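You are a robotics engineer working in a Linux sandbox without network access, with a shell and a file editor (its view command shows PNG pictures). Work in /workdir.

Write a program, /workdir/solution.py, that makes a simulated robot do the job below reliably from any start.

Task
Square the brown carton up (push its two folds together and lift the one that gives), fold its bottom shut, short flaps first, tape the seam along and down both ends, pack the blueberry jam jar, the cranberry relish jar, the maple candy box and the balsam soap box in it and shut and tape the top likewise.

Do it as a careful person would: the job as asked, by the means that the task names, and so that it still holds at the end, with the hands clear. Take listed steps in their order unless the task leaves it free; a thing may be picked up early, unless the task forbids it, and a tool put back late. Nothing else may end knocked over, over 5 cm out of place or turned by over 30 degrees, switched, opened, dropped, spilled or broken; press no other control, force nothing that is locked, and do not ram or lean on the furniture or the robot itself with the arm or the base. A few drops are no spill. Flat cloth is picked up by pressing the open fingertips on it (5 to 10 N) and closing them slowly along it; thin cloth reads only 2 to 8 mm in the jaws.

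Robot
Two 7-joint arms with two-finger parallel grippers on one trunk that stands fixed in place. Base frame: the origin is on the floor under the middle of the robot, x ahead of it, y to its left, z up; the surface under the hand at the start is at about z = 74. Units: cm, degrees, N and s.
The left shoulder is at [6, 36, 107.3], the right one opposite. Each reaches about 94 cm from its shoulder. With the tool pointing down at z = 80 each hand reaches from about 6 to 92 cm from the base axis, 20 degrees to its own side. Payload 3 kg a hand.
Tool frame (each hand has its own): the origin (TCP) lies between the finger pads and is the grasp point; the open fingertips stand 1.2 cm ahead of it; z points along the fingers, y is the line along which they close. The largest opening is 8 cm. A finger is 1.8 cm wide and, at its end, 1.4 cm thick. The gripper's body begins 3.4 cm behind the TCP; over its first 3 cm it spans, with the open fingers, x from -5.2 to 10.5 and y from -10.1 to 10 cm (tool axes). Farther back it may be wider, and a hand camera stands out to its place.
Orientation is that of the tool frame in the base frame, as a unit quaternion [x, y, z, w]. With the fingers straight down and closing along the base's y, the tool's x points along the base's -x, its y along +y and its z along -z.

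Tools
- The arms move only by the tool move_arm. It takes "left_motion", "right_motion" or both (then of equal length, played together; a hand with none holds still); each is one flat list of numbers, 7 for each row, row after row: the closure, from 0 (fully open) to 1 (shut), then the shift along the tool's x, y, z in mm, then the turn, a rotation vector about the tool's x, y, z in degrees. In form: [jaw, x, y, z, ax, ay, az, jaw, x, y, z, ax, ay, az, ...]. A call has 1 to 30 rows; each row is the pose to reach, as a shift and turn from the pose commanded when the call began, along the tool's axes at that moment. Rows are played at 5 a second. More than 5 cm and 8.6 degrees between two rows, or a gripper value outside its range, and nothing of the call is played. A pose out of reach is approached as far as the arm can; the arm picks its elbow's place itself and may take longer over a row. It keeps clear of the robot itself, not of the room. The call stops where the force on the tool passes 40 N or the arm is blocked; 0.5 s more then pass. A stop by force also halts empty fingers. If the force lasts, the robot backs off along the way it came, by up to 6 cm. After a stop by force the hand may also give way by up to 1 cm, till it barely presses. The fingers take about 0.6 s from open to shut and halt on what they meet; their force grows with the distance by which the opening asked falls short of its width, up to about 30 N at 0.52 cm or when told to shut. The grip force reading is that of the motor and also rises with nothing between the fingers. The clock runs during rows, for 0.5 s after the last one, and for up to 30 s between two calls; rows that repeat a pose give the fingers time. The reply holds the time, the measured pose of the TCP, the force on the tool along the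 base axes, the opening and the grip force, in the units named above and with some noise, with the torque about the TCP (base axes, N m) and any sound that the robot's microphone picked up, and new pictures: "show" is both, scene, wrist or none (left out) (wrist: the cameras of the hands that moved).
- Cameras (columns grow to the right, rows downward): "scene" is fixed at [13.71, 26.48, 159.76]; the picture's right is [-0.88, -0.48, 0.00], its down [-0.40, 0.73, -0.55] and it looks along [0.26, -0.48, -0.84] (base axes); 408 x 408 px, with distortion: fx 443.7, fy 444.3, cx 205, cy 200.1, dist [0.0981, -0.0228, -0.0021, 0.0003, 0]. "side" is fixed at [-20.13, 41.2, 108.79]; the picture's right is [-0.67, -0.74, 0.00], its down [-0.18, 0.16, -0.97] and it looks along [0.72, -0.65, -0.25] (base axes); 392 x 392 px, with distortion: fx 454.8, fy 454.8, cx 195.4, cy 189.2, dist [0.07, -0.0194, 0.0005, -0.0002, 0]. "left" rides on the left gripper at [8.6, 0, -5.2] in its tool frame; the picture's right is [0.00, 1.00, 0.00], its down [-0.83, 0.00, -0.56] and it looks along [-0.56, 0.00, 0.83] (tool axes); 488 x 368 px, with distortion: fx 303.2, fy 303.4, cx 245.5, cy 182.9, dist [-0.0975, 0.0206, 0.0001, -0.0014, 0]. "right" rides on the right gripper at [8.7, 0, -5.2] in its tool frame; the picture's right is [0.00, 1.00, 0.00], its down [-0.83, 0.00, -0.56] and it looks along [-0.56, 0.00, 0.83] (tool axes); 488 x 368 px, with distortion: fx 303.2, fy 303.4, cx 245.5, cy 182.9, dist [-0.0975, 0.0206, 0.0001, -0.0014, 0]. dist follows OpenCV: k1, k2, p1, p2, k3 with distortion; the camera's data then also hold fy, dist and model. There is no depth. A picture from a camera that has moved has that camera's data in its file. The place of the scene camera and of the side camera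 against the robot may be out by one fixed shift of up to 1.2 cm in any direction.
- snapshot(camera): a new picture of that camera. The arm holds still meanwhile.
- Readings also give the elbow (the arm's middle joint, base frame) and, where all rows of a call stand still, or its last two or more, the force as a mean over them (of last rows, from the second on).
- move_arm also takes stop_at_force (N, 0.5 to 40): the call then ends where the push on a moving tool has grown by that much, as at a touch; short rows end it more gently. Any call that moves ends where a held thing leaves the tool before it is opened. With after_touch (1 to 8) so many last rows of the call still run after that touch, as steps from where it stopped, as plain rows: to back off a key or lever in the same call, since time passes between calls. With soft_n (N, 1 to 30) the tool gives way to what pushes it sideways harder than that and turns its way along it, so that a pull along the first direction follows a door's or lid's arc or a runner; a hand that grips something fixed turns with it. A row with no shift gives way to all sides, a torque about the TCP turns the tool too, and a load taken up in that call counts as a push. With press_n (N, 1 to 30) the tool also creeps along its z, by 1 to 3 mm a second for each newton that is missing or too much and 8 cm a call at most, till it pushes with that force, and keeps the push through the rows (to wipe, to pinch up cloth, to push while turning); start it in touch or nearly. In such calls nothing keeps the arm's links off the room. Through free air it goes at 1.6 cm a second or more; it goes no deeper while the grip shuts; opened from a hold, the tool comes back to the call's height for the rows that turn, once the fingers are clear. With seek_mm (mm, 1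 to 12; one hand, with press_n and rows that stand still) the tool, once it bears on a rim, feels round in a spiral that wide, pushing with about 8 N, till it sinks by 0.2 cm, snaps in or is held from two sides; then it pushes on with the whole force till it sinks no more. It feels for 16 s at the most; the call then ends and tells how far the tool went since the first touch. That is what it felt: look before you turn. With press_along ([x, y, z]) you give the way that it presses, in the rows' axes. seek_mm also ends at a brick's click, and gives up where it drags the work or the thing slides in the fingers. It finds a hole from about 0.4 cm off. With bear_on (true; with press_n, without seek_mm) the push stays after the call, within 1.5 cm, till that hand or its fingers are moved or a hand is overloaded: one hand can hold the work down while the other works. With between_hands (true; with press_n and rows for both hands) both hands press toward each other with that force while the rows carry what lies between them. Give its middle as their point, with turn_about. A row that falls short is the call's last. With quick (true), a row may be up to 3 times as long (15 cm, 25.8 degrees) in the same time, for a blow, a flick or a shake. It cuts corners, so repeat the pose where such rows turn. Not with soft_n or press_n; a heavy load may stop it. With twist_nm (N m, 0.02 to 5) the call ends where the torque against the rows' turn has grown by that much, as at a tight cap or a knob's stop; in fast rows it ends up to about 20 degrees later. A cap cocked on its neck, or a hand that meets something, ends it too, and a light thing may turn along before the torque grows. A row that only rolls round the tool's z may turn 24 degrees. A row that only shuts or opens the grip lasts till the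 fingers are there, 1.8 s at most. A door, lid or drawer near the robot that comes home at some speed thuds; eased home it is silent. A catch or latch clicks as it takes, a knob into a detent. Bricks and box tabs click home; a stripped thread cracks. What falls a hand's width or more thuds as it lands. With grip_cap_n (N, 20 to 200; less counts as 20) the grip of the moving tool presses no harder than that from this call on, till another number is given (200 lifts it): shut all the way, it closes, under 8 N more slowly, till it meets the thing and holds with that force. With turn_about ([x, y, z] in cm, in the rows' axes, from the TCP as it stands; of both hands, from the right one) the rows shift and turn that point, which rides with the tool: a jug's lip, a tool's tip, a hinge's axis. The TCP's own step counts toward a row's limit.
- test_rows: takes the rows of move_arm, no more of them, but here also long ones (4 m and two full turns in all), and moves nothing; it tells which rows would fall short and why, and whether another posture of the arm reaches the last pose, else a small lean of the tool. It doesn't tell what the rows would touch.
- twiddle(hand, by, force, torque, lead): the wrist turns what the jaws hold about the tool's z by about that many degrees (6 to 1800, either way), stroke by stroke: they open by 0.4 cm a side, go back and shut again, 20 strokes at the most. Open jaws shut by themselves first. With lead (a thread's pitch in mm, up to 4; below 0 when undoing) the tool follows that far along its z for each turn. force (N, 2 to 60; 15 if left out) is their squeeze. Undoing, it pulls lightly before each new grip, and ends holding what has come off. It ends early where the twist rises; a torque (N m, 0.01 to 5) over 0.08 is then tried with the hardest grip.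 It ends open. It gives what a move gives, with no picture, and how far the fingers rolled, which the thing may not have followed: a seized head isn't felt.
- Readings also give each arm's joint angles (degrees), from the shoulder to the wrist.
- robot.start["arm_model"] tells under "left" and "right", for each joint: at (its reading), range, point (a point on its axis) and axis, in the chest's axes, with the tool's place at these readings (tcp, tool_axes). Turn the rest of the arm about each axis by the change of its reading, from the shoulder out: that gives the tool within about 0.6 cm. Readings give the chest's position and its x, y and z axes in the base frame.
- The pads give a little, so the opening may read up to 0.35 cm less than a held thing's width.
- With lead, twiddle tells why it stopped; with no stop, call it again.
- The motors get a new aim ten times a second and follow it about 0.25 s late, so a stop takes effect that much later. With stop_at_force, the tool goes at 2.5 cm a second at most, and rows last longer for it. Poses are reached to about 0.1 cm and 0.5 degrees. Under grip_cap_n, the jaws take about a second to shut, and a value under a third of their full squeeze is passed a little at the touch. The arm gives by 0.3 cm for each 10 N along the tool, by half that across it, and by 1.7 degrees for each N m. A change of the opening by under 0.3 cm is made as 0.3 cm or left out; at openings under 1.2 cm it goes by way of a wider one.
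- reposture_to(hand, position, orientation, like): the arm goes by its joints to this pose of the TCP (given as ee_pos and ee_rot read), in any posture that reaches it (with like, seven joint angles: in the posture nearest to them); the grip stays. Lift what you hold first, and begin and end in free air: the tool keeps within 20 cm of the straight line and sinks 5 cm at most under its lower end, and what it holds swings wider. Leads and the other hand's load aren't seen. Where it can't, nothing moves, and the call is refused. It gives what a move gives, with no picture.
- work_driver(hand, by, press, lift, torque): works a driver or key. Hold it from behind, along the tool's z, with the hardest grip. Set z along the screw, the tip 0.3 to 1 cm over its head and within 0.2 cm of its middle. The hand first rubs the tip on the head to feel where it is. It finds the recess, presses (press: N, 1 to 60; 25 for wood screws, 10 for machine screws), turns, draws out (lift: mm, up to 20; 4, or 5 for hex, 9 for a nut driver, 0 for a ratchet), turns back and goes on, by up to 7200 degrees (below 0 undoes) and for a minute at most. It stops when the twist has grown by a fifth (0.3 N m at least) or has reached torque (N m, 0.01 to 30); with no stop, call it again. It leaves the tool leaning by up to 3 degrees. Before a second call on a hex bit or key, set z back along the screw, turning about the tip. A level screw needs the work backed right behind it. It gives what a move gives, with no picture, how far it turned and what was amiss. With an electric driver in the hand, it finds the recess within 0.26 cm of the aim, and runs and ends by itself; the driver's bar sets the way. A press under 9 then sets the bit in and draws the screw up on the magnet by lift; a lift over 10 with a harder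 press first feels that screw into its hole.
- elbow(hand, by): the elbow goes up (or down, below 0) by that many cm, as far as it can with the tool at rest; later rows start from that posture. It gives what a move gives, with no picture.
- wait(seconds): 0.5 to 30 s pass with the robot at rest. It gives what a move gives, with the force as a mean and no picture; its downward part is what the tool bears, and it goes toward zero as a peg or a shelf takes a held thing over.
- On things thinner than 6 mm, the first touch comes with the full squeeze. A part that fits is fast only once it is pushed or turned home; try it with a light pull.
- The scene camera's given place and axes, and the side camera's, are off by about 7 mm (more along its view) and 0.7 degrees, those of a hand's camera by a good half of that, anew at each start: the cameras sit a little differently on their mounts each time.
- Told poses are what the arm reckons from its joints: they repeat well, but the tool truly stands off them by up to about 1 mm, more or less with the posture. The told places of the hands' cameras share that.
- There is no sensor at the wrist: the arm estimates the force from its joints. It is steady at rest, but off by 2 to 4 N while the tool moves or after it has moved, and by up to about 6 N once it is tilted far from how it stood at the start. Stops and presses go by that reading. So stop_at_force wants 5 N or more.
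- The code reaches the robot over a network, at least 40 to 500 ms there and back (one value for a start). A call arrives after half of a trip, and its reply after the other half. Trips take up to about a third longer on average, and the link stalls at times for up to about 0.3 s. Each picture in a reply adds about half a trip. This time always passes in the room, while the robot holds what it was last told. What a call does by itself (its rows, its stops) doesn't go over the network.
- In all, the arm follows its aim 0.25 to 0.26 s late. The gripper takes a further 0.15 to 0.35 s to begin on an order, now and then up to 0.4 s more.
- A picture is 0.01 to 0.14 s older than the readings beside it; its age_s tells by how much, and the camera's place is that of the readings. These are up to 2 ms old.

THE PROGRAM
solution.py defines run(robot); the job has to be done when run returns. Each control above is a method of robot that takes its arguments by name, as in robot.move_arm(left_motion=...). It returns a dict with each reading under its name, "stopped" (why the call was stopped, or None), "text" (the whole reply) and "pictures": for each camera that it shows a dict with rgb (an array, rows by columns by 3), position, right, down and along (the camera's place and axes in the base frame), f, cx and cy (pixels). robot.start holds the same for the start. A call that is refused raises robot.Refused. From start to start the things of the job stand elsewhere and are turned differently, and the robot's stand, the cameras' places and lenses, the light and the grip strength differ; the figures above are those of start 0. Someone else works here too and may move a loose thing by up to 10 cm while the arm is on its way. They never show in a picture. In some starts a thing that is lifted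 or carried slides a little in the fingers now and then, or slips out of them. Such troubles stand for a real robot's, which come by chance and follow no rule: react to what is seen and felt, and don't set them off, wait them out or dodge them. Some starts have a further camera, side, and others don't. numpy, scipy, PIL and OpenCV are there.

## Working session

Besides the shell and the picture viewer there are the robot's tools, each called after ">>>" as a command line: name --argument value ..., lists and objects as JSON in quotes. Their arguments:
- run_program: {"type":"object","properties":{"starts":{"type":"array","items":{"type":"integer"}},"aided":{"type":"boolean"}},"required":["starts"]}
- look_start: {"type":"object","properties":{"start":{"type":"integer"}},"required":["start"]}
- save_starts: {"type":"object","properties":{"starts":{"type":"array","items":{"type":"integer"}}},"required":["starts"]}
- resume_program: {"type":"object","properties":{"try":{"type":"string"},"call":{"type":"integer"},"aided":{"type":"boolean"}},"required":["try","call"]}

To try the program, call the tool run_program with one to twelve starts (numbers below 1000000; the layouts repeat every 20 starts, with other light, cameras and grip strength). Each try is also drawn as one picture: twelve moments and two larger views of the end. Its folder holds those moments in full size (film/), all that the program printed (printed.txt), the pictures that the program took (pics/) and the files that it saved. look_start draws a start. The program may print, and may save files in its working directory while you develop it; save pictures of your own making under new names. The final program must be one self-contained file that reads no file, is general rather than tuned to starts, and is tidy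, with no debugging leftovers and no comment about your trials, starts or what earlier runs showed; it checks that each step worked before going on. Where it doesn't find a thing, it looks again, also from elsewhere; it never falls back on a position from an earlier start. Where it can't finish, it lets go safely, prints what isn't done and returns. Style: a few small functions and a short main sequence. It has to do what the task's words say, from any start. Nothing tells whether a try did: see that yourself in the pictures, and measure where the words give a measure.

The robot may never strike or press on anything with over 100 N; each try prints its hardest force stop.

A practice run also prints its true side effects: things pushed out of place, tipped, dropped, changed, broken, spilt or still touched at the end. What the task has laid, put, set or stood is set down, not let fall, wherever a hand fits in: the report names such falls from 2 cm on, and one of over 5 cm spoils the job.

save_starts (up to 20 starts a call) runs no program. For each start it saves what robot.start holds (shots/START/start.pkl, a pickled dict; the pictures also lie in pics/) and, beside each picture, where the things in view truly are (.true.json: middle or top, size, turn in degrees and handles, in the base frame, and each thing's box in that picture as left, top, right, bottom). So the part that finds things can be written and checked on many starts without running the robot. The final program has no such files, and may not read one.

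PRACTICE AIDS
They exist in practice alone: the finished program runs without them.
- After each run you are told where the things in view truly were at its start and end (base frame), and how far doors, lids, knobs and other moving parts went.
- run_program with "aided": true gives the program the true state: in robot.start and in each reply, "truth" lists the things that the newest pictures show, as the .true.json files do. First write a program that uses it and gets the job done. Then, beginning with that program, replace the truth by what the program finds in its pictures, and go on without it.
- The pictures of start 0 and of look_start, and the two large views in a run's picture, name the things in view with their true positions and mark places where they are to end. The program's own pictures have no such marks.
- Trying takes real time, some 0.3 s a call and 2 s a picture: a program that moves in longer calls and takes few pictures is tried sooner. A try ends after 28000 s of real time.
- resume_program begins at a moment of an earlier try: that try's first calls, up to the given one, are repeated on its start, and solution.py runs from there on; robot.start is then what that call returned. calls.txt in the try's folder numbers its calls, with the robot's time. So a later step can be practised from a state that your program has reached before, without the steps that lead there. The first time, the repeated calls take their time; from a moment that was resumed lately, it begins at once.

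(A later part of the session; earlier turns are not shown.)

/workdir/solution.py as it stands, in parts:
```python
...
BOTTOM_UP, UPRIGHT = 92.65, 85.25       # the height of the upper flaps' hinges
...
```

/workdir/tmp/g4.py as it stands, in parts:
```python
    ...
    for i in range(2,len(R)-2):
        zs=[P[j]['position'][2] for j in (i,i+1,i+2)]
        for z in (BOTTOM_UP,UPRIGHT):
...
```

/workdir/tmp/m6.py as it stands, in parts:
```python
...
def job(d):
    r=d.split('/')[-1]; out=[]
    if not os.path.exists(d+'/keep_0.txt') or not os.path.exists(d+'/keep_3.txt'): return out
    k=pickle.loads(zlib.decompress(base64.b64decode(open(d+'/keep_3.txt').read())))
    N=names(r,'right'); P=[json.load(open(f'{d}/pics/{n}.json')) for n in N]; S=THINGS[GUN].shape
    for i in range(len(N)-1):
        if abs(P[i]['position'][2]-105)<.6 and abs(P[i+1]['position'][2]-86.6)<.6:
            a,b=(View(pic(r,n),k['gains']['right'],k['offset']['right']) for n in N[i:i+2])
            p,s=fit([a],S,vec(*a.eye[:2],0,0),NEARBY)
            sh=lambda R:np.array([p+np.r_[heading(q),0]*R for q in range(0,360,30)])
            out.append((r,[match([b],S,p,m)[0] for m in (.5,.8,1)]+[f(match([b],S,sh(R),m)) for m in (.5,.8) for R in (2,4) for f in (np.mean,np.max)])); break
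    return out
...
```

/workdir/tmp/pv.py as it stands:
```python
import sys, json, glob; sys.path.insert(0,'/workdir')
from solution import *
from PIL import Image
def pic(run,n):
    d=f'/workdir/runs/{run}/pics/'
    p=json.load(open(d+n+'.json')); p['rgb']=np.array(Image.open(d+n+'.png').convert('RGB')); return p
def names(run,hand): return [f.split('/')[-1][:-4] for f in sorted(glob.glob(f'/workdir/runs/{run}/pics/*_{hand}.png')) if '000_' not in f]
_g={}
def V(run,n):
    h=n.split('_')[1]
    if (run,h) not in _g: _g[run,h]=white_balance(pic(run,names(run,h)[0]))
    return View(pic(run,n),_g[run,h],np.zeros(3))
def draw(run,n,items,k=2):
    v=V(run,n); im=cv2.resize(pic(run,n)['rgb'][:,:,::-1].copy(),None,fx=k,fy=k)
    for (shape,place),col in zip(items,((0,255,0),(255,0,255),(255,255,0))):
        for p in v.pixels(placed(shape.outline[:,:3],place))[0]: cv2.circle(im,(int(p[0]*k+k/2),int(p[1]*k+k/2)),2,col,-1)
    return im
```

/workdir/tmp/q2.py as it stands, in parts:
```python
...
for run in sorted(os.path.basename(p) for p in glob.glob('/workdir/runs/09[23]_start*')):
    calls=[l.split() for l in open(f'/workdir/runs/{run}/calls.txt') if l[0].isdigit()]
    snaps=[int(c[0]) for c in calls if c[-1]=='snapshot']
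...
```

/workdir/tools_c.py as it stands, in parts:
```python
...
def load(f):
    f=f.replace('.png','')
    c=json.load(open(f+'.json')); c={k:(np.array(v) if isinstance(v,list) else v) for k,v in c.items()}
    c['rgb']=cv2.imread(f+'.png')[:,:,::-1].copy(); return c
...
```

>>> run_program --starts '[763,744,745,746,747,748,749,750,751,752,753,754]'

```text
start 763: the program ran to its end; ended at 1405 s after 535 calls; force stops 0; side effects: none; picture: runs/114_start763/film.png
truly, at the start (base frame, cm): brown carton middle [37.0, -19.2, 74.2], turned -93.0 degrees; blueberry jam jar middle [50.2, -1.8, 76.8], turned -100.0 degrees; brown carton inside top [32.0, -19.0, 81.8], turned -93.0 degrees; cranberry relish jar middle [47.2, 15.4, 76.8], turned -37.0 degrees; maple candy box middle [37.0, 0.2, 75.5], turned 63.0 degrees; balsam soap box middle [34.6, 12.6, 75.5], turned -129.0 degrees; carton leaflet middle [74.0, -33.3, 87.3], turned -82.0 degrees; brown carton back top flap middle [45.6, -34.7, 75.1], turned to 0.0 degrees (shut 90.0, open 0.0); brown carton right top flap middle [45.0, -38.2, 74.4], turned to -0.0 degrees (shut 90.0, open 0.0); brown carton back wall middle [36.2, -34.2, 75.1], turned to 178.0 degrees (shut 90.0, open 0.0); brown carton right wall middle [36.0, -37.7, 74.4], turned to 2.0 degrees (shut 90.0, open 0.0); red tape gun middle [42.7, -59.9, 76.9], turned 25.0 degrees; brown carton front top flap middle [46.3, -19.7, 74.2], turned to 0.0 degrees (shut 90.0, open 0.0); brown carton left top flap middle [46.1, -16.2, 74.8], turned to 0.0 degrees (shut 90.0, open 0.0); brown carton back bottom flap middle [26.8, -33.7, 75.1], turned to 0.0 degrees (shut 90.0, open 0.0); brown carton right bottom flap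 middle [27.0, -37.3, 74.4], turned to -0.0 degrees (shut 90.0, open 0.0)
truly, at the end (base frame, cm): brown carton middle [50.2, -25.9, 79.7], turned -109.0 degrees; blueberry jam jar middle [39.4, -22.2, 77.1], turned 3.0 degrees; brown carton inside top [42.9, -23.4, 74.8], turned -109.0 degrees; cranberry relish jar middle [46.4, -24.5, 77.1], turned -114.0 degrees; maple candy box middle [38.6, -29.1, 76.2], turned 166.0 degrees; balsam soap box middle [43.8, -16.2, 76.2], turned -25.0 degrees; red tape gun middle [43.2, -59.9, 76.9], turned 26.0 degrees; brown carton right top flap middle [40.8, -30.2, 84.8], turned to 91.7 degrees (shut 90.0, open 0.0); brown carton right wall middle [39.4, -33.8, 79.7], turned to 92.3 degrees (shut 90.0, open 0.0); brown carton front top flap middle [46.6, -24.7, 85.3], turned to 90.3 degrees (shut 90.0, open 0.0); brown carton back top flap middle [39.4, -21.6, 85.3], turned to 90.5 degrees (shut 90.0, open 0.0); brown carton right bottom flap middle [40.8, -30.2, 74.5], turned to 89.7 degrees (shut 90.0, open 0.0); carton leaflet middle [74.0, -33.3, 87.3], turned -82.0 degrees
truly, parts that move: brown carton back top flap turns from 90 (shut) to 0 (open) degrees: 0 at the start, -165.1 to 90.5 on the way, 90.5 at the end; brown carton right top flap turns from 90 (shut) to 0 (open) degrees: -0 at the start, -161.6 to 155 on the way, 91.7 at the end; brown carton back wall turns from 90 (shut) to 0 (open) degrees: 178 at the start, 45 to 178 on the way, 87.7 at the end; brown carton right wall turns from 90 (shut) to 0 (open) degrees: 2 at the start, 2 to 135 on the way, 92.3 at the end; brown carton front top flap turns from 90 (shut) to 0 (open) degrees: 0 at the start, -162 to 90.4 on the way, 90.3 at the end; brown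 carton left top flap turns from 90 (shut) to 0 (open) degrees: 0 at the start, -157.6 to 158.7 on the way, 96.7 at the end; brown carton back bottom flap turns from 90 (shut) to 0 (open) degrees: 0 at the start, 0 to 90.4 on the way, 90 at the end; brown carton right bottom flap turns from 90 (shut) to 0 (open) degrees: -0 at the start, -0.5 to 156.3 on the way, 89.7 at the end
the tape gun slipped; it is taken up again
the tape gun slipped; it is taken up again
The carton is packed and taped at its bottom and top.

start 744: the program ran to its end; ended at 1027 s after 458 calls; force stops 0; side effects: none; picture: runs/114_start744/film.png
truly, at the start (base frame, cm): brown carton middle [40.5, -11.2, 74.2], turned -101.0 degrees; blueberry jam jar middle [51.6, 14.2, 76.8], turned 64.0 degrees; brown carton inside top [35.6, -10.3, 81.8], turned -101.0 degrees; cranberry relish jar middle [51.6, 25.6, 76.8], turned -179.0 degrees; maple candy box middle [40.8, 10.0, 75.5], turned 135.0 degrees; balsam soap box middle [36.6, 19.7, 75.5], turned -4.0 degrees; carton leaflet middle [72.4, -17.2, 87.3], turned -97.0 degrees; brown carton back top flap middle [46.9, -27.7, 75.1], turned to 0.0 degrees (shut 90.0, open 0.0); brown carton front top flap middle [49.7, -13.0, 74.2], turned to 0.0 degrees (shut 90.0, open 0.0); brown carton left top flap middle [50.0, -9.5, 74.8], turned to 0.0 degrees (shut 90.0, open 0.0); brown carton back wall middle [37.7, -26.0, 75.1], turned to 178.0 degrees (shut 90.0, open 0.0); brown carton left wall middle [41.1, -7.8, 74.8], turned to 2.0 degrees (shut 90.0, open 0.0); brown carton right wall middle [37.0, -29.4, 74.4], turned to 2.0 degrees (shut 90.0, open 0.0); red tape gun middle [42.4, -49.2, 76.9], turned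 12.0 degrees; brown carton back bottom flap middle [28.5, -24.2, 75.1], turned to 0.0 degrees (shut 90.0, open 0.0); brown carton front bottom flap middle [31.3, -9.5, 74.2], turned to 0.0 degrees (shut 90.0, open 0.0)
truly, at the end (base frame, cm): brown carton middle [49.8, -26.9, 79.7], turned -110.0 degrees; blueberry jam jar middle [39.9, -22.8, 77.1], turned 169.0 degrees; brown carton inside top [42.6, -24.3, 74.8], turned -110.0 degrees; cranberry relish jar middle [46.0, -25.3, 77.1], turned 98.0 degrees; maple candy box middle [38.7, -30.0, 76.2], turned 165.0 degrees; balsam soap box middle [43.5, -16.8, 76.2], turned -24.0 degrees; red tape gun middle [42.6, -49.5, 76.9], turned 13.0 degrees; brown carton right top flap middle [40.3, -30.9, 84.8], turned to 91.6 degrees (shut 90.0, open 0.0); brown carton right wall middle [38.9, -34.5, 79.7], turned to 92.3 degrees (shut 90.0, open 0.0); brown carton front top flap middle [46.2, -25.6, 85.3], turned to 90.3 degrees (shut 90.0, open 0.0); brown carton back top flap middle [39.2, -22.4, 85.3], turned to 90.5 degrees (shut 90.0, open 0.0); brown carton right bottom flap middle [40.3, -30.9, 74.5], turned to 89.7 degrees (shut 90.0, open 0.0)
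truly, parts that move: brown carton back top flap turns from 90 (shut) to 0 (open) degrees: 0 at the start, -162.7 to 90.5 on the way, 90.5 at the end; brown carton front top flap turns from 90 (shut) to 0 (open) degrees: 0 at the start, -161.4 to 90.4 on the way, 90.3 at the end; brown carton left top flap turns from 90 (shut) to 0 (open) degrees: 0 at the start, -159.1 to 158.6 on the way, 96.4 at the end; brown carton back wall turns from 90 (shut) to 0 (open) degrees: 178 at the start, 45 to 178 on the way, 87.7 at the end; brown carton left wall turns from 90 (shut) to 0 (open) degrees: 2 at the start, 2 to 135 on the way, 92.3 at the end; brown carton right wall turns from 90 (shut) to 0 (open) degrees: 2 at the start, 2 to 135 on the way, 92.3 at the end; brown carton back bottom flap turns from 90 (shut) to 0 (open) degrees: 0 at the start, 0 to 90.4 on the way, 90 at the end; brown carton front bottom flap turns from 90 (shut) to 0 (open) degrees: 0 at the start, 0 to 90.4 on the way, 90 at the end
the tape gun slipped; it is taken up again
the cranberry relish jar slipped
the maple candy box slipped
The carton is packed and taped at its bottom and top.

start 745: the program ran to its end; ended at 990 s after 424 calls; force stops 0; side effects: none; picture: runs/114_start745/film.png
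truly, at the start (base frame, cm): brown carton middle [44.5, -11.2, 74.2], turned -97.0 degrees; blueberry jam jar middle [49.2, 14.5, 76.8], turned 161.0 degrees; brown carton inside top [39.5, -10.6, 81.8], turned -97.0 degrees; cranberry relish jar middle [54.5, 26.2, 76.8], turned -32.0 degrees; maple candy box middle [31.3, 10.1, 75.5], turned 90.0 degrees; balsam soap box middle [37.1, 24.2, 75.5], turned 124.0 degrees; carton leaflet middle [74.6, -16.4, 87.3], turned -97.0 degrees; brown carton back top flap middle [52.0, -27.2, 75.1], turned to 0.0 degrees (shut 90.0, open 0.0); brown carton front top flap middle [53.8, -12.3, 74.2], turned to 0.0 degrees (shut 90.0, open 0.0); brown carton left top flap middle [53.8, -8.8, 74.8], turned to 0.0 degrees (shut 90.0, open 0.0); brown carton right top flap middle [51.2, -30.6, 74.4], turned to -0.0 degrees (shut 90.0, open 0.0); brown carton back wall middle [42.7, -26.1, 75.1], turned to 178.0 degrees (shut 90.0, open 0.0); brown carton left wall middle [44.9, -7.7, 74.8], turned to 2.0 degrees (shut 90.0, open 0.0); brown carton right wall middle [42.3, -29.6, 74.4], turned to 2.0 degrees (shut 90.0, open 0.0); brown carton back bottom flap middle [33.4, -25.0, 75.1], turned to 0.0 degrees (shut 90.0, open 0.0); brown carton front bottom flap middle [35.1, -10.1, 74.2], turned to 0.0 degrees (shut 90.0, open 0.0)
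truly, at the end (base frame, cm): brown carton middle [49.3, -27.2, 79.7], turned -112.0 degrees; blueberry jam jar middle [38.6, -22.8, 77.1], turned -95.0 degrees; brown carton inside top [42.2, -24.4, 74.8], turned -112.0 degrees; cranberry relish jar middle [45.8, -25.2, 77.1], turned -124.0 degrees; maple candy box middle [38.0, -29.9, 76.2], turned 163.0 degrees; balsam soap box middle [43.2, -17.2, 76.2], turned 152.0 degrees; red tape gun middle [41.9, -50.3, 76.9], turned 8.0 degrees; brown carton right top flap middle [39.7, -31.0, 84.9], turned to 90.9 degrees (shut 90.0, open 0.0); brown carton right wall middle [38.2, -34.5, 79.7], turned to 92.3 degrees (shut 90.0, open 0.0); brown carton front top flap middle [45.8, -25.8, 85.3], turned to 90.3 degrees (shut 90.0, open 0.0); brown carton back top flap middle [38.9, -22.4, 85.3], turned to 90.4 degrees (shut 90.0, open 0.0); brown carton right bottom flap middle [39.7, -31.0, 74.5], turned to 89.7 degrees (shut 90.0, open 0.0)
truly, parts that move: brown carton back top flap turns from 90 (shut) to 0 (open) degrees: 0 at the start, -162.8 to 90.4 on the way, 90.4 at the end; brown carton front top flap turns from 90 (shut) to 0 (open) degrees: 0 at the start, -162.2 to 90.4 on the way, 90.3 at the end; brown carton left top flap turns from 90 (shut) to 0 (open) degrees: 0 at the start, -159.1 to 154.8 on the way, 92.5 at the end; brown carton right top flap turns from 90 (shut) to 0 (open) degrees: -0 at the start, -163.1 to 154.1 on the way, 90.9 at the end; brown carton back wall turns from 90 (shut) to 0 (open) degrees: 178 at the start, 45 to 178 on the way, 87.7 at the end; brown carton left wall turns from 90 (shut) to 0 (open) degrees: 2 at the start, 2 to 135 on the way, 92.3 at the end; brown carton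 right wall turns from 90 (shut) to 0 (open) degrees: 2 at the start, 2 to 135 on the way, 92.3 at the end; brown carton back bottom flap turns from 90 (shut) to 0 (open) degrees: 0 at the start, 0 to 90.3 on the way, 90 at the end
the balsam soap box slipped
the balsam soap box slipped
The carton is packed and taped at its bottom and top.

start 746: the program ran to its end; ended at 861 s after 353 calls; force stops 0; side effects: none; picture: runs/114_start746/film.png
truly, at the start (base frame, cm): brown carton middle [61.3, -20.5, 74.2], turned -106.0 degrees; blueberry jam jar middle [73.5, 4.1, 76.8], turned 84.0 degrees; brown carton inside top [56.5, -19.1, 81.8], turned -106.0 degrees; cranberry relish jar middle [73.7, 13.9, 76.8], turned -109.0 degrees; maple candy box middle [60.0, 3.6, 75.5], turned 170.0 degrees; balsam soap box middle [55.7, 18.0, 75.5], turned 60.0 degrees; brown carton back bottom flap middle [48.2, -32.4, 75.1], turned to 0.0 degrees (shut 90.0, open 0.0); brown carton front bottom flap middle [52.3, -17.9, 74.2], turned to 0.0 degrees (shut 90.0, open 0.0); brown carton right bottom flap middle [47.6, -35.8, 74.4], turned to -0.0 degrees (shut 90.0, open 0.0); brown carton back wall middle [57.2, -34.9, 75.1], turned to 178.0 degrees (shut 90.0, open 0.0); brown carton left bottom flap middle [53.6, -14.7, 74.8], turned to 0.0 degrees (shut 90.0, open 0.0); brown carton right wall middle [56.3, -38.3, 74.4], turned to 2.0 degrees (shut 90.0, open 0.0); brown carton left wall middle [62.3, -17.1, 74.8], turned to 2.0 degrees (shut 90.0, open 0.0); brown carton back top flap middle [66.3, -37.5, 75.1], turned to 0.0 degrees (shut 90.0, open 0.0); brown carton front top flap middle [70.3, -23.0, 74.2], turned to 0.0 degrees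 (shut 90.0, open 0.0); brown carton right top flap middle [64.9, -40.7, 74.4], turned to -0.0 degrees (shut 90.0, open 0.0)
truly, at the end (base frame, cm): brown carton middle [53.6, -29.5, 79.7], turned -118.0 degrees; blueberry jam jar middle [43.3, -23.9, 77.1], turned -179.0 degrees; brown carton inside top [46.8, -25.8, 74.8], turned -118.0 degrees; cranberry relish jar middle [49.8, -27.2, 77.1], turned 158.0 degrees; maple candy box middle [41.9, -31.1, 76.2], turned 159.0 degrees; balsam soap box middle [48.8, -18.9, 76.2], turned 146.0 degrees; brown carton right top flap middle [43.6, -32.2, 84.8], turned to 92.1 degrees (shut 90.0, open 0.0); brown carton right wall middle [41.7, -35.4, 79.7], turned to 92.3 degrees (shut 90.0, open 0.0); brown carton front top flap middle [50.2, -27.7, 85.3], turned to 90.3 degrees (shut 90.0, open 0.0); red tape gun middle [65.8, -55.7, 76.9], turned 9.0 degrees; brown carton back top flap middle [43.7, -23.5, 85.3], turned to 90.4 degrees (shut 90.0, open 0.0); brown carton right bottom flap middle [43.6, -32.2, 74.5], turned to 89.7 degrees (shut 90.0, open 0.0); brown carton left top flap middle [50.3, -19.0, 84.8], turned to 92.2 degrees (shut 90.0, open 0.0)
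truly, parts that move: brown carton back bottom flap turns from 90 (shut) to 0 (open) degrees: 0 at the start, 0 to 90.4 on the way, 90 at the end; brown carton front bottom flap turns from 90 (shut) to 0 (open) degrees: 0 at the start, 0 to 90.4 on the way, 90 at the end; brown carton right bottom flap turns from 90 (shut) to 0 (open) degrees: -0 at the start, -0 to 151.3 on the way, 89.7 at the end; brown carton back wall turns from 90 (shut) to 0 (open) degrees: 178 at the start, 45 to 178 on the way, 87.7 at the end; brown carton left bottom flap turns from 90 (shut) to 0 (open) degrees: 0 at the start, -0.3 to 155 on the way, 89.7 at the end; brown carton right wall turns from 90 (shut) to 0 (open) degrees: 2 at the start, 2 to 135 on the way, 92.3 at the end; brown carton left wall turns from 90 (shut) to 0 (open) degrees: 2 at the start, 2 to 135 on the way, 92.3 at the end; brown carton back top flap turns from 90 (shut) to 0 (open) degrees: 0 at the start, -164.5 to 90.4 on the way, 90.4 at the end
The carton is packed and taped at its bottom and top.

start 747: the program ran to its end; ended at 866 s after 379 calls; force stops 0; side effects: none; picture: runs/114_start747/film.png
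truly, at the start (base frame, cm): brown carton middle [42.2, -9.6, 74.2], turned -81.0 degrees; blueberry jam jar middle [52.5, 7.7, 76.8], turned -65.0 degrees; brown carton inside top [37.3, -10.4, 81.8], turned -81.0 degrees; cranberry relish jar middle [51.5, 16.5, 76.8], turned -77.0 degrees; maple candy box middle [31.8, 8.7, 75.5], turned 148.0 degrees; balsam soap box middle [42.6, 13.1, 75.5], turned -65.0 degrees; carton leaflet middle [77.0, -21.6, 87.3], turned -100.0 degrees; brown carton back top flap middle [53.8, -23.0, 75.1], turned to 0.0 degrees (shut 90.0, open 0.0); brown carton right top flap middle [54.0, -26.5, 74.4], turned to -0.0 degrees (shut 90.0, open 0.0); brown carton back wall middle [44.5, -24.4, 75.1], turned to 178.0 degrees (shut 90.0, open 0.0); brown carton right wall middle [45.1, -27.9, 74.4], turned to 2.0 degrees (shut 90.0, open 0.0); brown carton front top flap middle [51.5, -8.1, 74.2], turned to 0.0 degrees (shut 90.0, open 0.0); red tape gun middle [44.7, -49.6, 76.9], turned 12.0 degrees; brown carton left top flap middle [50.6, -4.7, 74.8], turned to 0.0 degrees (shut 90.0, open 0.0); brown carton right bottom flap middle [36.2, -29.3, 74.4], turned to -0.0 degrees (shut 90.0, open 0.0); brown carton back bottom flap middle [35.3, -25.8, 75.1], turned to 0.0 degrees (shut 90.0, open 0.0)
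truly, at the end (base frame, cm): brown carton middle [49.1, -27.2, 79.7], turned -112.0 degrees; blueberry jam jar middle [39.5, -23.0, 77.1], turned 41.0 degrees; brown carton inside top [42.0, -24.4, 74.8], turned -112.0 degrees; cranberry relish jar middle [45.4, -25.5, 77.1], turned -157.0 degrees; maple candy box middle [37.5, -29.9, 76.2], turned 163.0 degrees; balsam soap box middle [43.0, -17.3, 76.2], turned -28.0 degrees; red tape gun middle [45.0, -49.5, 76.9], turned 12.0 degrees; brown carton right top flap middle [39.5, -31.0, 84.7], turned to 93.6 degrees (shut 90.0, open 0.0); brown carton right wall middle [38.0, -34.5, 79.7], turned to 92.3 degrees (shut 90.0, open 0.0); brown carton front top flap middle [45.6, -25.8, 85.3], turned to 90.4 degrees (shut 90.0, open 0.0); brown carton back top flap middle [38.6, -22.4, 85.3], turned to 90.4 degrees (shut 90.0, open 0.0); brown carton right bottom flap middle [39.5, -31.0, 74.5], turned to 89.7 degrees (shut 90.0, open 0.0)
truly, parts that move: brown carton back top flap turns from 90 (shut) to 0 (open) degrees: 0 at the start, -160.4 to 90.4 on the way, 90.4 at the end; brown carton right top flap turns from 90 (shut) to 0 (open) degrees: -0 at the start, -162.2 to 156.8 on the way, 93.6 at the end; brown carton back wall turns from 90 (shut) to 0 (open) degrees: 178 at the start, 45 to 178 on the way, 87.7 at the end; brown carton right wall turns from 90 (shut) to 0 (open) degrees: 2 at the start, 2 to 135 on the way, 92.3 at the end; brown carton front top flap turns from 90 (shut) to 0 (open) degrees: 0 at the start, -160 to 90.4 on the way, 90.4 at the end; brown carton left top flap turns from 90 (shut) to 0 (open) degrees: 0 at the start, -158.7 to 151.2 on the way, 91.1 at the end; brown carton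 right bottom flap turns from 90 (shut) to 0 (open) degrees: -0 at the start, -0 to 156.1 on the way, 89.7 at the end; brown carton back bottom flap turns from 90 (shut) to 0 (open) degrees: 0 at the start, 0 to 90.4 on the way, 90 at the end
The carton is packed and taped at its bottom and top.

start 748: the program ran to its end; ended at 892 s after 367 calls; force stops 0; side effects: none; picture: runs/114_start748/film.png
truly, at the start (base frame, cm): blueberry jam jar middle [57.8, 3.3, 76.8], turned -20.0 degrees; brown carton inside top [37.1, -15.7, 81.8], turned -80.0 degrees; cranberry relish jar middle [55.2, 12.6, 76.8], turned 150.0 degrees; maple candy box middle [39.0, 4.0, 75.5], turned -80.0 degrees; balsam soap box middle [45.0, 17.3, 75.5], turned 51.0 degrees; brown carton back top flap middle [53.8, -28.0, 75.1], turned to 0.0 degrees (shut 90.0, open 0.0); brown carton back wall middle [44.6, -29.6, 75.1], turned to 178.0 degrees (shut 90.0, open 0.0); brown carton right wall middle [45.2, -33.1, 74.4], turned to 2.0 degrees (shut 90.0, open 0.0); brown carton front top flap middle [51.2, -13.2, 74.2], turned to 0.0 degrees (shut 90.0, open 0.0); brown carton left top flap middle [50.2, -9.8, 74.8], turned to 0.0 degrees (shut 90.0, open 0.0); brown carton back bottom flap middle [35.3, -31.3, 75.1], turned to 0.0 degrees (shut 90.0, open 0.0); brown carton left wall middle [41.3, -11.4, 74.8], turned to 2.0 degrees (shut 90.0, open 0.0); brown carton right bottom flap middle [36.3, -34.7, 74.4], turned to -0.0 degrees (shut 90.0, open 0.0); red tape gun middle [48.0, -50.4, 76.9], turned 24.0 degrees; carton leaflet middle [82.2, -13.7, 87.3], turned -100.0 degrees; brown carton front bottom flap middle [32.7, -16.5, 74.2], turned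 to 0.0 degrees (shut 90.0, open 0.0)
truly, at the end (base frame, cm): brown carton middle [49.6, -27.0, 79.7], turned -110.0 degrees; blueberry jam jar middle [38.7, -23.0, 77.1], turned 92.0 degrees; brown carton inside top [42.3, -24.4, 74.8], turned -110.0 degrees; cranberry relish jar middle [45.5, -25.0, 77.1], turned 75.0 degrees; maple candy box middle [38.0, -30.0, 76.2], turned -16.0 degrees; balsam soap box middle [42.8, -17.1, 76.2], turned 152.0 degrees; red tape gun middle [48.3, -50.4, 76.9], turned 24.0 degrees; brown carton right top flap middle [40.1, -31.1, 84.9], turned to 90.6 degrees (shut 90.0, open 0.0); brown carton right wall middle [38.6, -34.6, 79.7], turned to 92.3 degrees (shut 90.0, open 0.0); brown carton front top flap middle [46.0, -25.7, 85.3], turned to 90.3 degrees (shut 90.0, open 0.0); brown carton back top flap middle [38.9, -22.5, 85.3], turned to 90.4 degrees (shut 90.0, open 0.0); brown carton right bottom flap middle [40.1, -31.1, 74.5], turned to 89.7 degrees (shut 90.0, open 0.0)
truly, parts that move: brown carton back top flap turns from 90 (shut) to 0 (open) degrees: 0 at the start, -160.9 to 90.4 on the way, 90.4 at the end; brown carton back wall turns from 90 (shut) to 0 (open) degrees: 178 at the start, 45 to 178 on the way, 87.7 at the end; brown carton right wall turns from 90 (shut) to 0 (open) degrees: 2 at the start, 2 to 135 on the way, 92.3 at the end; brown carton front top flap turns from 90 (shut) to 0 (open) degrees: 0 at the start, -161.3 to 90.4 on the way, 90.3 at the end; brown carton left top flap turns from 90 (shut) to 0 (open) degrees: 0 at the start, -158.9 to 153.3 on the way, 91.3 at the end; brown carton back bottom flap turns from 90 (shut) to 0 (open) degrees: 0 at the start, 0 to 90.4 on the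 way, 90 at the end; brown carton left wall turns from 90 (shut) to 0 (open) degrees: 2 at the start, 2 to 135 on the way, 92.3 at the end; brown carton right bottom flap turns from 90 (shut) to 0 (open) degrees: -0 at the start, -0.8 to 152.9 on the way, 89.7 at the end
The carton is packed and taped at its bottom and top.

start 749: the program ran to its end; ended at 1037 s after 423 calls; force stops 0; side effects: none; picture: runs/114_start749/film.png
truly, at the start (base frame, cm): brown carton middle [38.8, -10.1, 74.2], turned -11.0 degrees; blueberry jam jar middle [50.5, 13.7, 76.8], turned -41.0 degrees; brown carton inside top [37.9, -15.0, 81.8], turned -11.0 degrees; cranberry relish jar middle [53.7, 30.1, 76.8], turned 58.0 degrees; maple candy box middle [32.8, 12.5, 75.5], turned 161.0 degrees; balsam soap box middle [39.4, 24.3, 75.5], turned -111.0 degrees; brown carton back bottom flap middle [51.7, -22.2, 75.1], turned to 0.0 degrees (shut 90.0, open 0.0); brown carton back wall middle [53.5, -13.0, 75.1], turned to 178.0 degrees (shut 90.0, open 0.0); brown carton right bottom flap middle [55.2, -22.5, 74.4], turned to -0.0 degrees (shut 90.0, open 0.0); brown carton front bottom flap middle [37.0, -19.3, 74.2], turned to 0.0 degrees (shut 90.0, open 0.0); red tape gun middle [45.2, -37.3, 76.9], turned 14.0 degrees; brown carton back top flap middle [55.4, -3.8, 75.1], turned to 0.0 degrees (shut 90.0, open 0.0); brown carton left bottom flap middle [33.6, -18.2, 74.8], turned to 0.0 degrees (shut 90.0, open 0.0); brown carton right top flap middle [58.7, -4.9, 74.4], turned to -0.0 degrees (shut 90.0, open 0.0); brown carton left wall middle [35.4, -9.4, 74.8], turned to 2.0 degrees (shut 90.0, open 0.0); carton leaflet middle [77.7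, -10.6, 87.3], turned -97.0 degrees
truly, at the end (base frame, cm): brown carton middle [53.7, -15.9, 79.7], turned -109.0 degrees; blueberry jam jar middle [42.6, -12.1, 77.1], turned 66.0 degrees; brown carton inside top [46.5, -13.4, 74.8], turned -109.0 degrees; cranberry relish jar middle [49.8, -13.7, 77.1], turned -35.0 degrees; maple candy box middle [42.2, -19.0, 76.2], turned -14.0 degrees; balsam soap box middle [46.8, -6.2, 76.2], turned -26.0 degrees; brown carton left top flap middle [48.8, -6.1, 84.6], turned to 95.2 degrees (shut 90.0, open 0.0); red tape gun middle [45.2, -37.4, 76.9], turned 15.0 degrees; brown carton left wall middle [50.1, -2.6, 79.7], turned to 92.3 degrees (shut 90.0, open 0.0); brown carton back top flap middle [43.0, -11.6, 85.3], turned to 90.5 degrees (shut 90.0, open 0.0); brown carton right wall middle [43.0, -23.7, 79.7], turned to 92.3 degrees (shut 90.0, open 0.0); brown carton front top flap middle [50.1, -14.7, 85.3], turned to 90.3 degrees (shut 90.0, open 0.0); brown carton back wall middle [39.4, -10.4, 79.7], turned to 87.7 degrees (shut 90.0, open 0.0)
truly, parts that move: brown carton back bottom flap turns from 90 (shut) to 0 (open) degrees: 0 at the start, 0 to 90.5 on the way, 90 at the end; brown carton back wall turns from 90 (shut) to 0 (open) degrees: 178 at the start, 45 to 178 on the way, 87.7 at the end; brown carton right bottom flap turns from 90 (shut) to 0 (open) degrees: -0 at the start, -0.1 to 154.2 on the way, 89.7 at the end; brown carton front bottom flap turns from 90 (shut) to 0 (open) degrees: 0 at the start, 0 to 90.4 on the way, 90 at the end; brown carton back top flap turns from 90 (shut) to 0 (open) degrees: 0 at the start, -165.5 to 90.5 on the way, 90.5 at the end; brown carton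 left bottom flap turns from 90 (shut) to 0 (open) degrees: 0 at the start, -1.1 to 157.2 on the way, 89.7 at the end; brown carton right top flap turns from 90 (shut) to 0 (open) degrees: -0 at the start, -162.5 to 155.4 on the way, 92 at the end; brown carton left wall turns from 90 (shut) to 0 (open) degrees: 2 at the start, 2 to 135 on the way, 92.3 at the end
The carton is packed and taped at its bottom and top.

start 750: the program ran to its end; ended at 907 s after 380 calls; force stops 0; side effects: none; picture: runs/114_start750/film.png
truly, at the start (base frame, cm): brown carton middle [43.0, -14.0, 74.2], turned -90.0 degrees; blueberry jam jar middle [50.8, 2.1, 76.8], turned 144.0 degrees; brown carton inside top [38.0, -14.0, 81.8], turned -90.0 degrees; cranberry relish jar middle [54.1, 17.2, 76.8], turned -132.0 degrees; maple candy box middle [37.2, 3.5, 75.5], turned 135.0 degrees; balsam soap box middle [32.2, 15.3, 75.5], turned 59.0 degrees; brown carton back top flap middle [52.4, -29.0, 75.1], turned to 0.0 degrees (shut 90.0, open 0.0); brown carton back wall middle [43.0, -29.0, 75.1], turned to 178.0 degrees (shut 90.0, open 0.0); brown carton right top flap middle [52.0, -32.5, 74.4], turned to -0.0 degrees (shut 90.0, open 0.0); brown carton right wall middle [43.0, -32.5, 74.4], turned to 2.0 degrees (shut 90.0, open 0.0); brown carton front top flap middle [52.4, -14.0, 74.2], turned to 0.0 degrees (shut 90.0, open 0.0); brown carton back bottom flap middle [33.6, -29.0, 75.1], turned to 0.0 degrees (shut 90.0, open 0.0); brown carton left top flap middle [52.0, -10.5, 74.8], turned to 0.0 degrees (shut 90.0, open 0.0); brown carton left wall middle [43.0, -10.5, 74.8], turned to 2.0 degrees (shut 90.0, open 0.0); brown carton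 right bottom flap middle [34.0, -32.5, 74.4], turned to -0.0 degrees (shut 90.0, open 0.0); carton leaflet middle [77.0, -21.5, 87.3], turned -90.0 degrees
truly, at the end (base frame, cm): brown carton middle [49.9, -26.2, 79.7], turned -111.0 degrees; blueberry jam jar middle [39.6, -22.0, 77.1], turned -107.0 degrees; brown carton inside top [42.8, -23.4, 74.8], turned -111.0 degrees; cranberry relish jar middle [45.9, -24.1, 77.1], turned 143.0 degrees; maple candy box middle [38.5, -29.0, 76.2], turned 163.0 degrees; balsam soap box middle [43.8, -16.2, 76.2], turned 152.0 degrees; red tape gun middle [44.7, -54.7, 76.9], turned 9.0 degrees; brown carton right top flap middle [40.3, -30.0, 84.8], turned to 91.2 degrees (shut 90.0, open 0.0); brown carton right wall middle [38.8, -33.5, 79.7], turned to 92.2 degrees (shut 90.0, open 0.0); brown carton front top flap middle [46.4, -24.8, 85.3], turned to 90.3 degrees (shut 90.0, open 0.0); brown carton back top flap middle [39.4, -21.4, 85.3], turned to 90.4 degrees (shut 90.0, open 0.0); brown carton right bottom flap middle [40.3, -30.0, 74.5], turned to 89.7 degrees (shut 90.0, open 0.0)
truly, parts that move: brown carton back top flap turns from 90 (shut) to 0 (open) degrees: 0 at the start, -162.7 to 90.4 on the way, 90.4 at the end; brown carton back wall turns from 90 (shut) to 0 (open) degrees: 178 at the start, 45 to 178 on the way, 87.8 at the end; brown carton right top flap turns from 90 (shut) to 0 (open) degrees: -0 at the start, -162.4 to 153 on the way, 91.2 at the end; brown carton right wall turns from 90 (shut) to 0 (open) degrees: 2 at the start, 2 to 135 on the way, 92.2 at the end; brown carton front top flap turns from 90 (shut) to 0 (open) degrees: 0 at the start, -159.4 to 90.4 on the way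, 90.3 at the end; brown carton back bottom flap turns from 90 (shut) to 0 (open) degrees: 0 at the start, 0 to 90.5 on the way, 90 at the end; brown carton left top flap turns from 90 (shut) to 0 (open) degrees: 0 at the start, -159.6 to 156 on the way, 93.4 at the end; brown carton left wall turns from 90 (shut) to 0 (open) degrees: 2 at the start, 2 to 135 on the way, 92.2 at the end
The carton is packed and taped at its bottom and top.

start 751: the program ran to its end; ended at 982 s after 383 calls; force stops 0; side effects: none; picture: runs/114_start751/film.png
truly, at the start (base frame, cm): brown carton middle [48.0, -4.0, 74.2], turned -90.0 degrees; blueberry jam jar middle [52.2, 15.1, 76.8], turned 102.0 degrees; brown carton inside top [43.0, -4.0, 81.8], turned -90.0 degrees; cranberry relish jar middle [53.1, 24.0, 76.8], turned -40.0 degrees; maple candy box middle [36.0, 18.7, 75.5], turned 67.0 degrees; balsam soap box middle [43.7, 29.7, 75.5], turned -169.0 degrees; carton leaflet middle [82.0, -11.5, 87.3], turned -90.0 degrees; brown carton back top flap middle [57.4, -19.0, 75.1], turned to 0.0 degrees (shut 90.0, open 0.0); brown carton right top flap middle [57.0, -22.5, 74.4], turned to -0.0 degrees (shut 90.0, open 0.0); brown carton front top flap middle [57.4, -4.0, 74.2], turned to 0.0 degrees (shut 90.0, open 0.0); brown carton back wall middle [48.0, -19.0, 75.1], turned to 178.0 degrees (shut 90.0, open 0.0); brown carton left top flap middle [57.0, -0.5, 74.8], turned to 0.0 degrees (shut 90.0, open 0.0); brown carton right wall middle [48.0, -22.5, 74.4], turned to 2.0 degrees (shut 90.0, open 0.0); brown carton left wall middle [48.0, -0.5, 74.8], turned to 2.0 degrees (shut 90.0, open 0.0); brown carton back bottom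 flap middle [38.6, -19.0, 75.1], turned to 0.0 degrees (shut 90.0, open 0.0); brown carton right bottom flap middle [39.0, -22.5, 74.4], turned to -0.0 degrees (shut 90.0, open 0.0)
truly, at the end (base frame, cm): brown carton middle [51.5, -22.6, 79.7], turned -109.0 degrees; blueberry jam jar middle [40.6, -18.5, 77.1], turned -148.0 degrees; brown carton inside top [44.2, -20.1, 74.8], turned -109.0 degrees; cranberry relish jar middle [47.8, -21.1, 77.1], turned -125.0 degrees; maple candy box middle [40.1, -25.9, 76.2], turned 166.0 degrees; balsam soap box middle [45.0, -12.9, 76.2], turned 155.0 degrees; red tape gun middle [49.6, -44.5, 76.9], turned 10.0 degrees; brown carton right top flap middle [42.1, -26.8, 84.8], turned to 91.6 degrees (shut 90.0, open 0.0); brown carton right wall middle [40.7, -30.4, 79.7], turned to 92.2 degrees (shut 90.0, open 0.0); brown carton front top flap middle [47.9, -21.3, 85.3], turned to 90.3 degrees (shut 90.0, open 0.0); brown carton left top flap middle [46.6, -12.8, 84.6], turned to 95.1 degrees (shut 90.0, open 0.0); brown carton left wall middle [47.9, -9.2, 79.7], turned to 92.2 degrees (shut 90.0, open 0.0)
truly, parts that move: brown carton back top flap turns from 90 (shut) to 0 (open) degrees: 0 at the start, -165.6 to 90.5 on the way, 90.5 at the end; brown carton right top flap turns from 90 (shut) to 0 (open) degrees: -0 at the start, -163.2 to 152.2 on the way, 91.6 at the end; brown carton front top flap turns from 90 (shut) to 0 (open) degrees: 0 at the start, -161.3 to 90.4 on the way, 90.3 at the end; brown carton back wall turns from 90 (shut) to 0 (open) degrees: 178 at the start, 45 to 178 on the way, 87.8 at the end; brown carton left top flap turns from 90 (shut) to 0 (open) degrees: 0 at the start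, -158.3 to 157 on the way, 95.1 at the end; brown carton right wall turns from 90 (shut) to 0 (open) degrees: 2 at the start, 2 to 135 on the way, 92.2 at the end; brown carton left wall turns from 90 (shut) to 0 (open) degrees: 2 at the start, 2 to 135 on the way, 92.2 at the end; brown carton back bottom flap turns from 90 (shut) to 0 (open) degrees: 0 at the start, 0 to 90.4 on the way, 90 at the end
The carton is packed and taped at its bottom and top.

start 752: the program ran to its end; ended at 873 s after 370 calls; force stops 0; side effects: none; picture: runs/114_start752/film.png
truly, at the start (base frame, cm): brown carton middle [48.3, -18.5, 74.2], turned -91.0 degrees; blueberry jam jar middle [58.9, 3.1, 76.8], turned -84.0 degrees; brown carton inside top [43.4, -18.5, 81.8], turned -91.0 degrees; cranberry relish jar middle [53.5, 14.2, 76.8], turned -173.0 degrees; maple candy box middle [38.9, -0.7, 75.5], turned -167.0 degrees; balsam soap box middle [41.1, 15.6, 75.5], turned -128.0 degrees; brown carton back top flap middle [57.6, -33.6, 75.1], turned to 0.0 degrees (shut 90.0, open 0.0); brown carton back wall middle [48.2, -33.5, 75.1], turned to 178.0 degrees (shut 90.0, open 0.0); brown carton right top flap middle [57.1, -37.1, 74.4], turned to -0.0 degrees (shut 90.0, open 0.0); brown carton right wall middle [48.1, -37.0, 74.4], turned to 2.0 degrees (shut 90.0, open 0.0); brown carton front top flap middle [57.7, -18.6, 74.2], turned to 0.0 degrees (shut 90.0, open 0.0); brown carton left top flap middle [57.4, -15.1, 74.8], turned to 0.0 degrees (shut 90.0, open 0.0); brown carton back bottom flap middle [38.8, -33.4, 75.1], turned to 0.0 degrees (shut 90.0, open 0.0); brown carton left wall middle [48.4, -15.0, 74.8], turned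 to 2.0 degrees (shut 90.0, open 0.0); carton leaflet middle [78.5, -17.0, 87.3], turned -76.0 degrees; brown carton right bottom flap middle [39.1, -36.9, 74.4], turned to -0.0 degrees (shut 90.0, open 0.0)
truly, at the end (base frame, cm): brown carton middle [49.2, -26.5, 79.7], turned -109.0 degrees; blueberry jam jar middle [38.4, -22.3, 77.1], turned 25.0 degrees; brown carton inside top [41.9, -24.0, 74.8], turned -109.0 degrees; cranberry relish jar middle [45.2, -24.7, 77.1], turned 113.0 degrees; maple candy box middle [37.5, -29.5, 76.2], turned 166.0 degrees; balsam soap box middle [42.6, -16.6, 76.2], turned -26.0 degrees; red tape gun middle [50.8, -62.1, 76.9], turned 27.0 degrees; brown carton right top flap middle [39.7, -30.8, 84.8], turned to 92.1 degrees (shut 90.0, open 0.0); brown carton right wall middle [38.3, -34.3, 79.7], turned to 91.8 degrees (shut 90.0, open 0.0); brown carton front top flap middle [45.6, -25.3, 85.3], turned to 90.3 degrees (shut 90.0, open 0.0); brown carton back top flap middle [38.5, -22.3, 85.3], turned to 90.5 degrees (shut 90.0, open 0.0); brown carton right bottom flap middle [39.7, -30.8, 74.5], turned to 89.7 degrees (shut 90.0, open 0.0)
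truly, parts that move: brown carton back top flap turns from 90 (shut) to 0 (open) degrees: 0 at the start, -163.6 to 90.5 on the way, 90.5 at the end; brown carton back wall turns from 90 (shut) to 0 (open) degrees: 178 at the start, 45 to 178 on the way, 88.2 at the end; brown carton right top flap turns from 90 (shut) to 0 (open) degrees: -0 at the start, -162.8 to 150 on the way, 92.1 at the end; brown carton right wall turns from 90 (shut) to 0 (open) degrees: 2 at the start, 2 to 135 on the way, 91.8 at the end; brown carton front top flap turns from 90 (shut) to 0 (open) degrees: 0 at the start, -161.2 to 90.4 on the way, 90.3 at the end; brown carton left top flap turns from 90 (shut) to 0 (open) degrees: 0 at the start, -159.1 to 158 on the way, 95.9 at the end; brown carton back bottom flap turns from 90 (shut) to 0 (open) degrees: 0 at the start, 0 to 90.4 on the way, 90 at the end; brown carton left wall turns from 90 (shut) to 0 (open) degrees: 2 at the start, 2 to 135 on the way, 91.8 at the end
the blueberry jam jar slipped
The carton is packed and taped at its bottom and top.

start 753: the program ran to its end; ended at 894 s after 387 calls; force stops 0; side effects: none; picture: runs/114_start753/film.png
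truly, at the start (base frame, cm): brown carton middle [41.9, -29.7, 74.2], turned -62.0 degrees; blueberry jam jar middle [59.5, -5.6, 76.8], turned -173.0 degrees; brown carton inside top [37.5, -32.1, 81.8], turned -62.0 degrees; cranberry relish jar middle [56.8, 9.3, 76.8], turned -96.0 degrees; maple candy box middle [38.3, -6.7, 75.5], turned 148.0 degrees; balsam soap box middle [43.2, 3.9, 75.5], turned -96.0 degrees; brown carton back top flap middle [57.3, -38.4, 75.1], turned to 0.0 degrees (shut 90.0, open 0.0); brown carton back wall middle [49.0, -42.9, 75.1], turned to 178.0 degrees (shut 90.0, open 0.0); brown carton back bottom flap middle [40.7, -47.3, 75.1], turned to 0.0 degrees (shut 90.0, open 0.0); brown carton right bottom flap middle [42.7, -50.3, 74.4], turned to -0.0 degrees (shut 90.0, open 0.0); brown carton front top flap middle [50.1, -25.3, 74.2], turned to 0.0 degrees (shut 90.0, open 0.0); brown carton left top flap middle [48.1, -22.3, 74.8], turned to 0.0 degrees (shut 90.0, open 0.0); red tape gun middle [46.7, -63.8, 76.9], turned 19.0 degrees; brown carton left wall middle [40.2, -26.6, 74.8], turned to 2.0 degrees (shut 90.0, open 0.0); brown carton front bottom flap middle [33.6, -34.2, 74.2], turned to 0.0 degrees (shut 90.0, open 0.0); brown carton left bottom flap middle [32.3, -30.9, 74.8], turned to 0.0 degrees (shut 90.0, open 0.0)
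truly, at the end (base frame, cm): brown carton middle [49.1, -26.9, 79.7], turned -112.0 degrees; blueberry jam jar middle [38.5, -22.7, 77.1], turned -65.0 degrees; brown carton inside top [41.9, -24.1, 74.8], turned -112.0 degrees; cranberry relish jar middle [45.2, -25.0, 77.1], turned -172.0 degrees; maple candy box middle [37.5, -29.6, 76.2], turned 163.0 degrees; balsam soap box middle [43.2, -16.7, 76.2], turned -27.0 degrees; red tape gun middle [46.9, -63.7, 76.9], turned 19.0 degrees; brown carton right top flap middle [39.5, -30.7, 84.8], turned to 91.9 degrees (shut 90.0, open 0.0); brown carton right wall middle [37.9, -34.2, 79.7], turned to 92.3 degrees (shut 90.0, open 0.0); brown carton front top flap middle [45.5, -25.5, 85.3], turned to 90.3 degrees (shut 90.0, open 0.0); brown carton back top flap middle [38.6, -22.1, 85.3], turned to 90.5 degrees (shut 90.0, open 0.0); brown carton right bottom flap middle [39.5, -30.7, 74.5], turned to 89.7 degrees (shut 90.0, open 0.0)
truly, parts that move: brown carton back top flap turns from 90 (shut) to 0 (open) degrees: 0 at the start, -164.3 to 90.5 on the way, 90.5 at the end; brown carton back wall turns from 90 (shut) to 0 (open) degrees: 178 at the start, 45 to 178 on the way, 87.7 at the end; brown carton back bottom flap turns from 90 (shut) to 0 (open) degrees: 0 at the start, 0 to 90.4 on the way, 90 at the end; brown carton right bottom flap turns from 90 (shut) to 0 (open) degrees: -0 at the start, -0 to 155.8 on the way, 89.7 at the end; brown carton front top flap turns from 90 (shut) to 0 (open) degrees: 0 at the start, -160.9 to 90.4 on the way, 90.3 at the end; brown carton left top flap turns from 90 (shut) to 0 (open) degrees: 0 at the start, -157.4 to 160 on the way, 97.5 at the end; brown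 carton left wall turns from 90 (shut) to 0 (open) degrees: 2 at the start, 2 to 135 on the way, 92.3 at the end; brown carton front bottom flap turns from 90 (shut) to 0 (open) degrees: 0 at the start, 0 to 90.5 on the way, 90 at the end
The carton is packed and taped at its bottom and top.

start 754: the program ran to its end; ended at 960 s after 352 calls; force stops 0; side effects: none; picture: runs/114_start754/film.png
truly, at the start (base frame, cm): brown carton middle [47.6, -17.7, 74.2], turned -94.0 degrees; blueberry jam jar middle [63.4, 6.1, 76.8], turned 159.0 degrees; brown carton inside top [42.7, -17.3, 81.8], turned -94.0 degrees; cranberry relish jar middle [64.2, 14.7, 76.8], turned -90.0 degrees; maple candy box middle [42.0, 3.3, 75.5], turned -137.0 degrees; balsam soap box middle [45.0, 17.2, 75.5], turned -153.0 degrees; brown carton back top flap middle [55.8, -33.3, 75.1], turned to 0.0 degrees (shut 90.0, open 0.0); brown carton right top flap middle [55.1, -36.8, 74.4], turned to -0.0 degrees (shut 90.0, open 0.0); brown carton back wall middle [46.5, -32.6, 75.1], turned to 178.0 degrees (shut 90.0, open 0.0); brown carton right wall middle [46.2, -36.1, 74.4], turned to 2.0 degrees (shut 90.0, open 0.0); brown carton front top flap middle [57.0, -18.4, 74.2], turned to 0.0 degrees (shut 90.0, open 0.0); brown carton left top flap middle [56.8, -14.8, 74.8], turned to 0.0 degrees (shut 90.0, open 0.0); brown carton back bottom flap middle [37.1, -31.9, 75.1], turned to 0.0 degrees (shut 90.0, open 0.0); red tape gun middle [53.2, -55.3, 76.9], turned 25.0 degrees; brown carton left wall middle [47.9, -14.2, 74.8], turned to 2.0 degrees (shut 90.0, open 0.0); brown carton right bottom flap middle [37.2, -35.4, 74.4], turned to -0.0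 degrees (shut 90.0, open 0.0)
truly, at the end (base frame, cm): brown carton middle [50.1, -26.7, 79.7], turned -111.0 degrees; blueberry jam jar middle [39.6, -22.7, 77.1], turned -94.0 degrees; brown carton inside top [42.9, -24.0, 74.8], turned -111.0 degrees; cranberry relish jar middle [46.8, -25.6, 77.1], turned -173.0 degrees; maple candy box middle [38.6, -29.7, 76.2], turned 165.0 degrees; balsam soap box middle [43.6, -16.8, 76.2], turned -26.0 degrees; red tape gun middle [53.8, -55.8, 76.9], turned 25.0 degrees; brown carton right top flap middle [40.6, -30.7, 84.8], turned to 91.8 degrees (shut 90.0, open 0.0); brown carton right wall middle [39.1, -34.2, 79.7], turned to 92.3 degrees (shut 90.0, open 0.0); brown carton front top flap middle [46.5, -25.4, 85.3], turned to 90.3 degrees (shut 90.0, open 0.0); brown carton back top flap middle [39.5, -22.1, 85.3], turned to 90.4 degrees (shut 90.0, open 0.0); brown carton right bottom flap middle [40.6, -30.7, 74.5], turned to 89.7 degrees (shut 90.0, open 0.0)
truly, parts that move: brown carton back top flap turns from 90 (shut) to 0 (open) degrees: 0 at the start, -163.5 to 90.4 on the way, 90.4 at the end; brown carton right top flap turns from 90 (shut) to 0 (open) degrees: -0 at the start, -161.7 to 155.1 on the way, 91.8 at the end; brown carton back wall turns from 90 (shut) to 0 (open) degrees: 178 at the start, 45 to 178 on the way, 87.7 at the end; brown carton right wall turns from 90 (shut) to 0 (open) degrees: 2 at the start, 2 to 135 on the way, 92.3 at the end; brown carton front top flap turns from 90 (shut) to 0 (open) degrees: 0 at the start, -158.1 to 90.4 on the way, 90.3 at the end; brown carton left top flap turns from 90 (shut) to 0 (open) degrees: 0 at the start, -159.8 to 154.8 on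 the way, 93.5 at the end; brown carton back bottom flap turns from 90 (shut) to 0 (open) degrees: 0 at the start, 0 to 90.4 on the way, 90 at the end; brown carton left wall turns from 90 (shut) to 0 (open) degrees: 2 at the start, 2 to 135 on the way, 92.3 at the end
The carton is packed and taped at its bottom and top.
```

```bash
cd /workdir; cd tmp; python3 g4.py $(ls ../runs | grep ^114_); cat > m7.py <<'E'
from pv import *
out=[]
for d in sorted(glob.glob('/workdir/runs/114_*')):
    r=d.split('/')[-1]; R=names(r,'right'); P=[json.load(open(f'{d}/pics/{n}.json')) for n in R]; last={}
    for i in range(2,len(R)-2):
        zs=np.array([P[j]['position'][2] for j in (i,i+1,i+2)])
        for z in (BOTTOM_UP,UPRIGHT):
            if max(abs(zs-z-26))<0.6 and P[i+1]['along'][2]>-0.97: last[z]=R[i]
    for z,n in last.items():
        out.append(cv2.putText(cv2.resize(pic(r,n)['rgb'],(244,184)),r[9:]+(' bottom' if z>90 else ' top'),(4,14),0,.5,(255,0,0),1))
    print(r,'waits',open(d+'/calls.txt').read().count('wait'))
out+=[out[0]*0]*(-len(out)%6)
Image.fromarray(np.vstack([np.hstack(out[i:i+6]) for i in range(0,len(out),6)])).save('b.png')
E
python3 m7.py; cd ..; cmp solution.py runs/114_start754/solution.py && echo same file; grep -n "open(\|DEV\|truth\|pickle\|start [0-9]" solution.py; grep -n "print(" solution.py | cut -c1-140
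```

```text
114_start744 waits 6
114_start745 waits 6
114_start746 waits 3
114_start747 waits 3
114_start748 waits 3
114_start749 waits 3
114_start750 waits 3
114_start751 waits 3
114_start752 waits 4
114_start753 waits 3
114_start754 waits 3
114_start763 waits 5
same file
777:            print(f'{slip}; it is taken up again')
936:            print('squaring is tried again:', why)
1415:                print(slip)
1445:        print(f'the {GUN} has been moved since it was laid back')
1482:            print(f'Stopped: {why}. Not done: {", ".join(list(STEPS)[number:])}.')
1485:    print('The carton is packed and taped at its bottom and top.')
```

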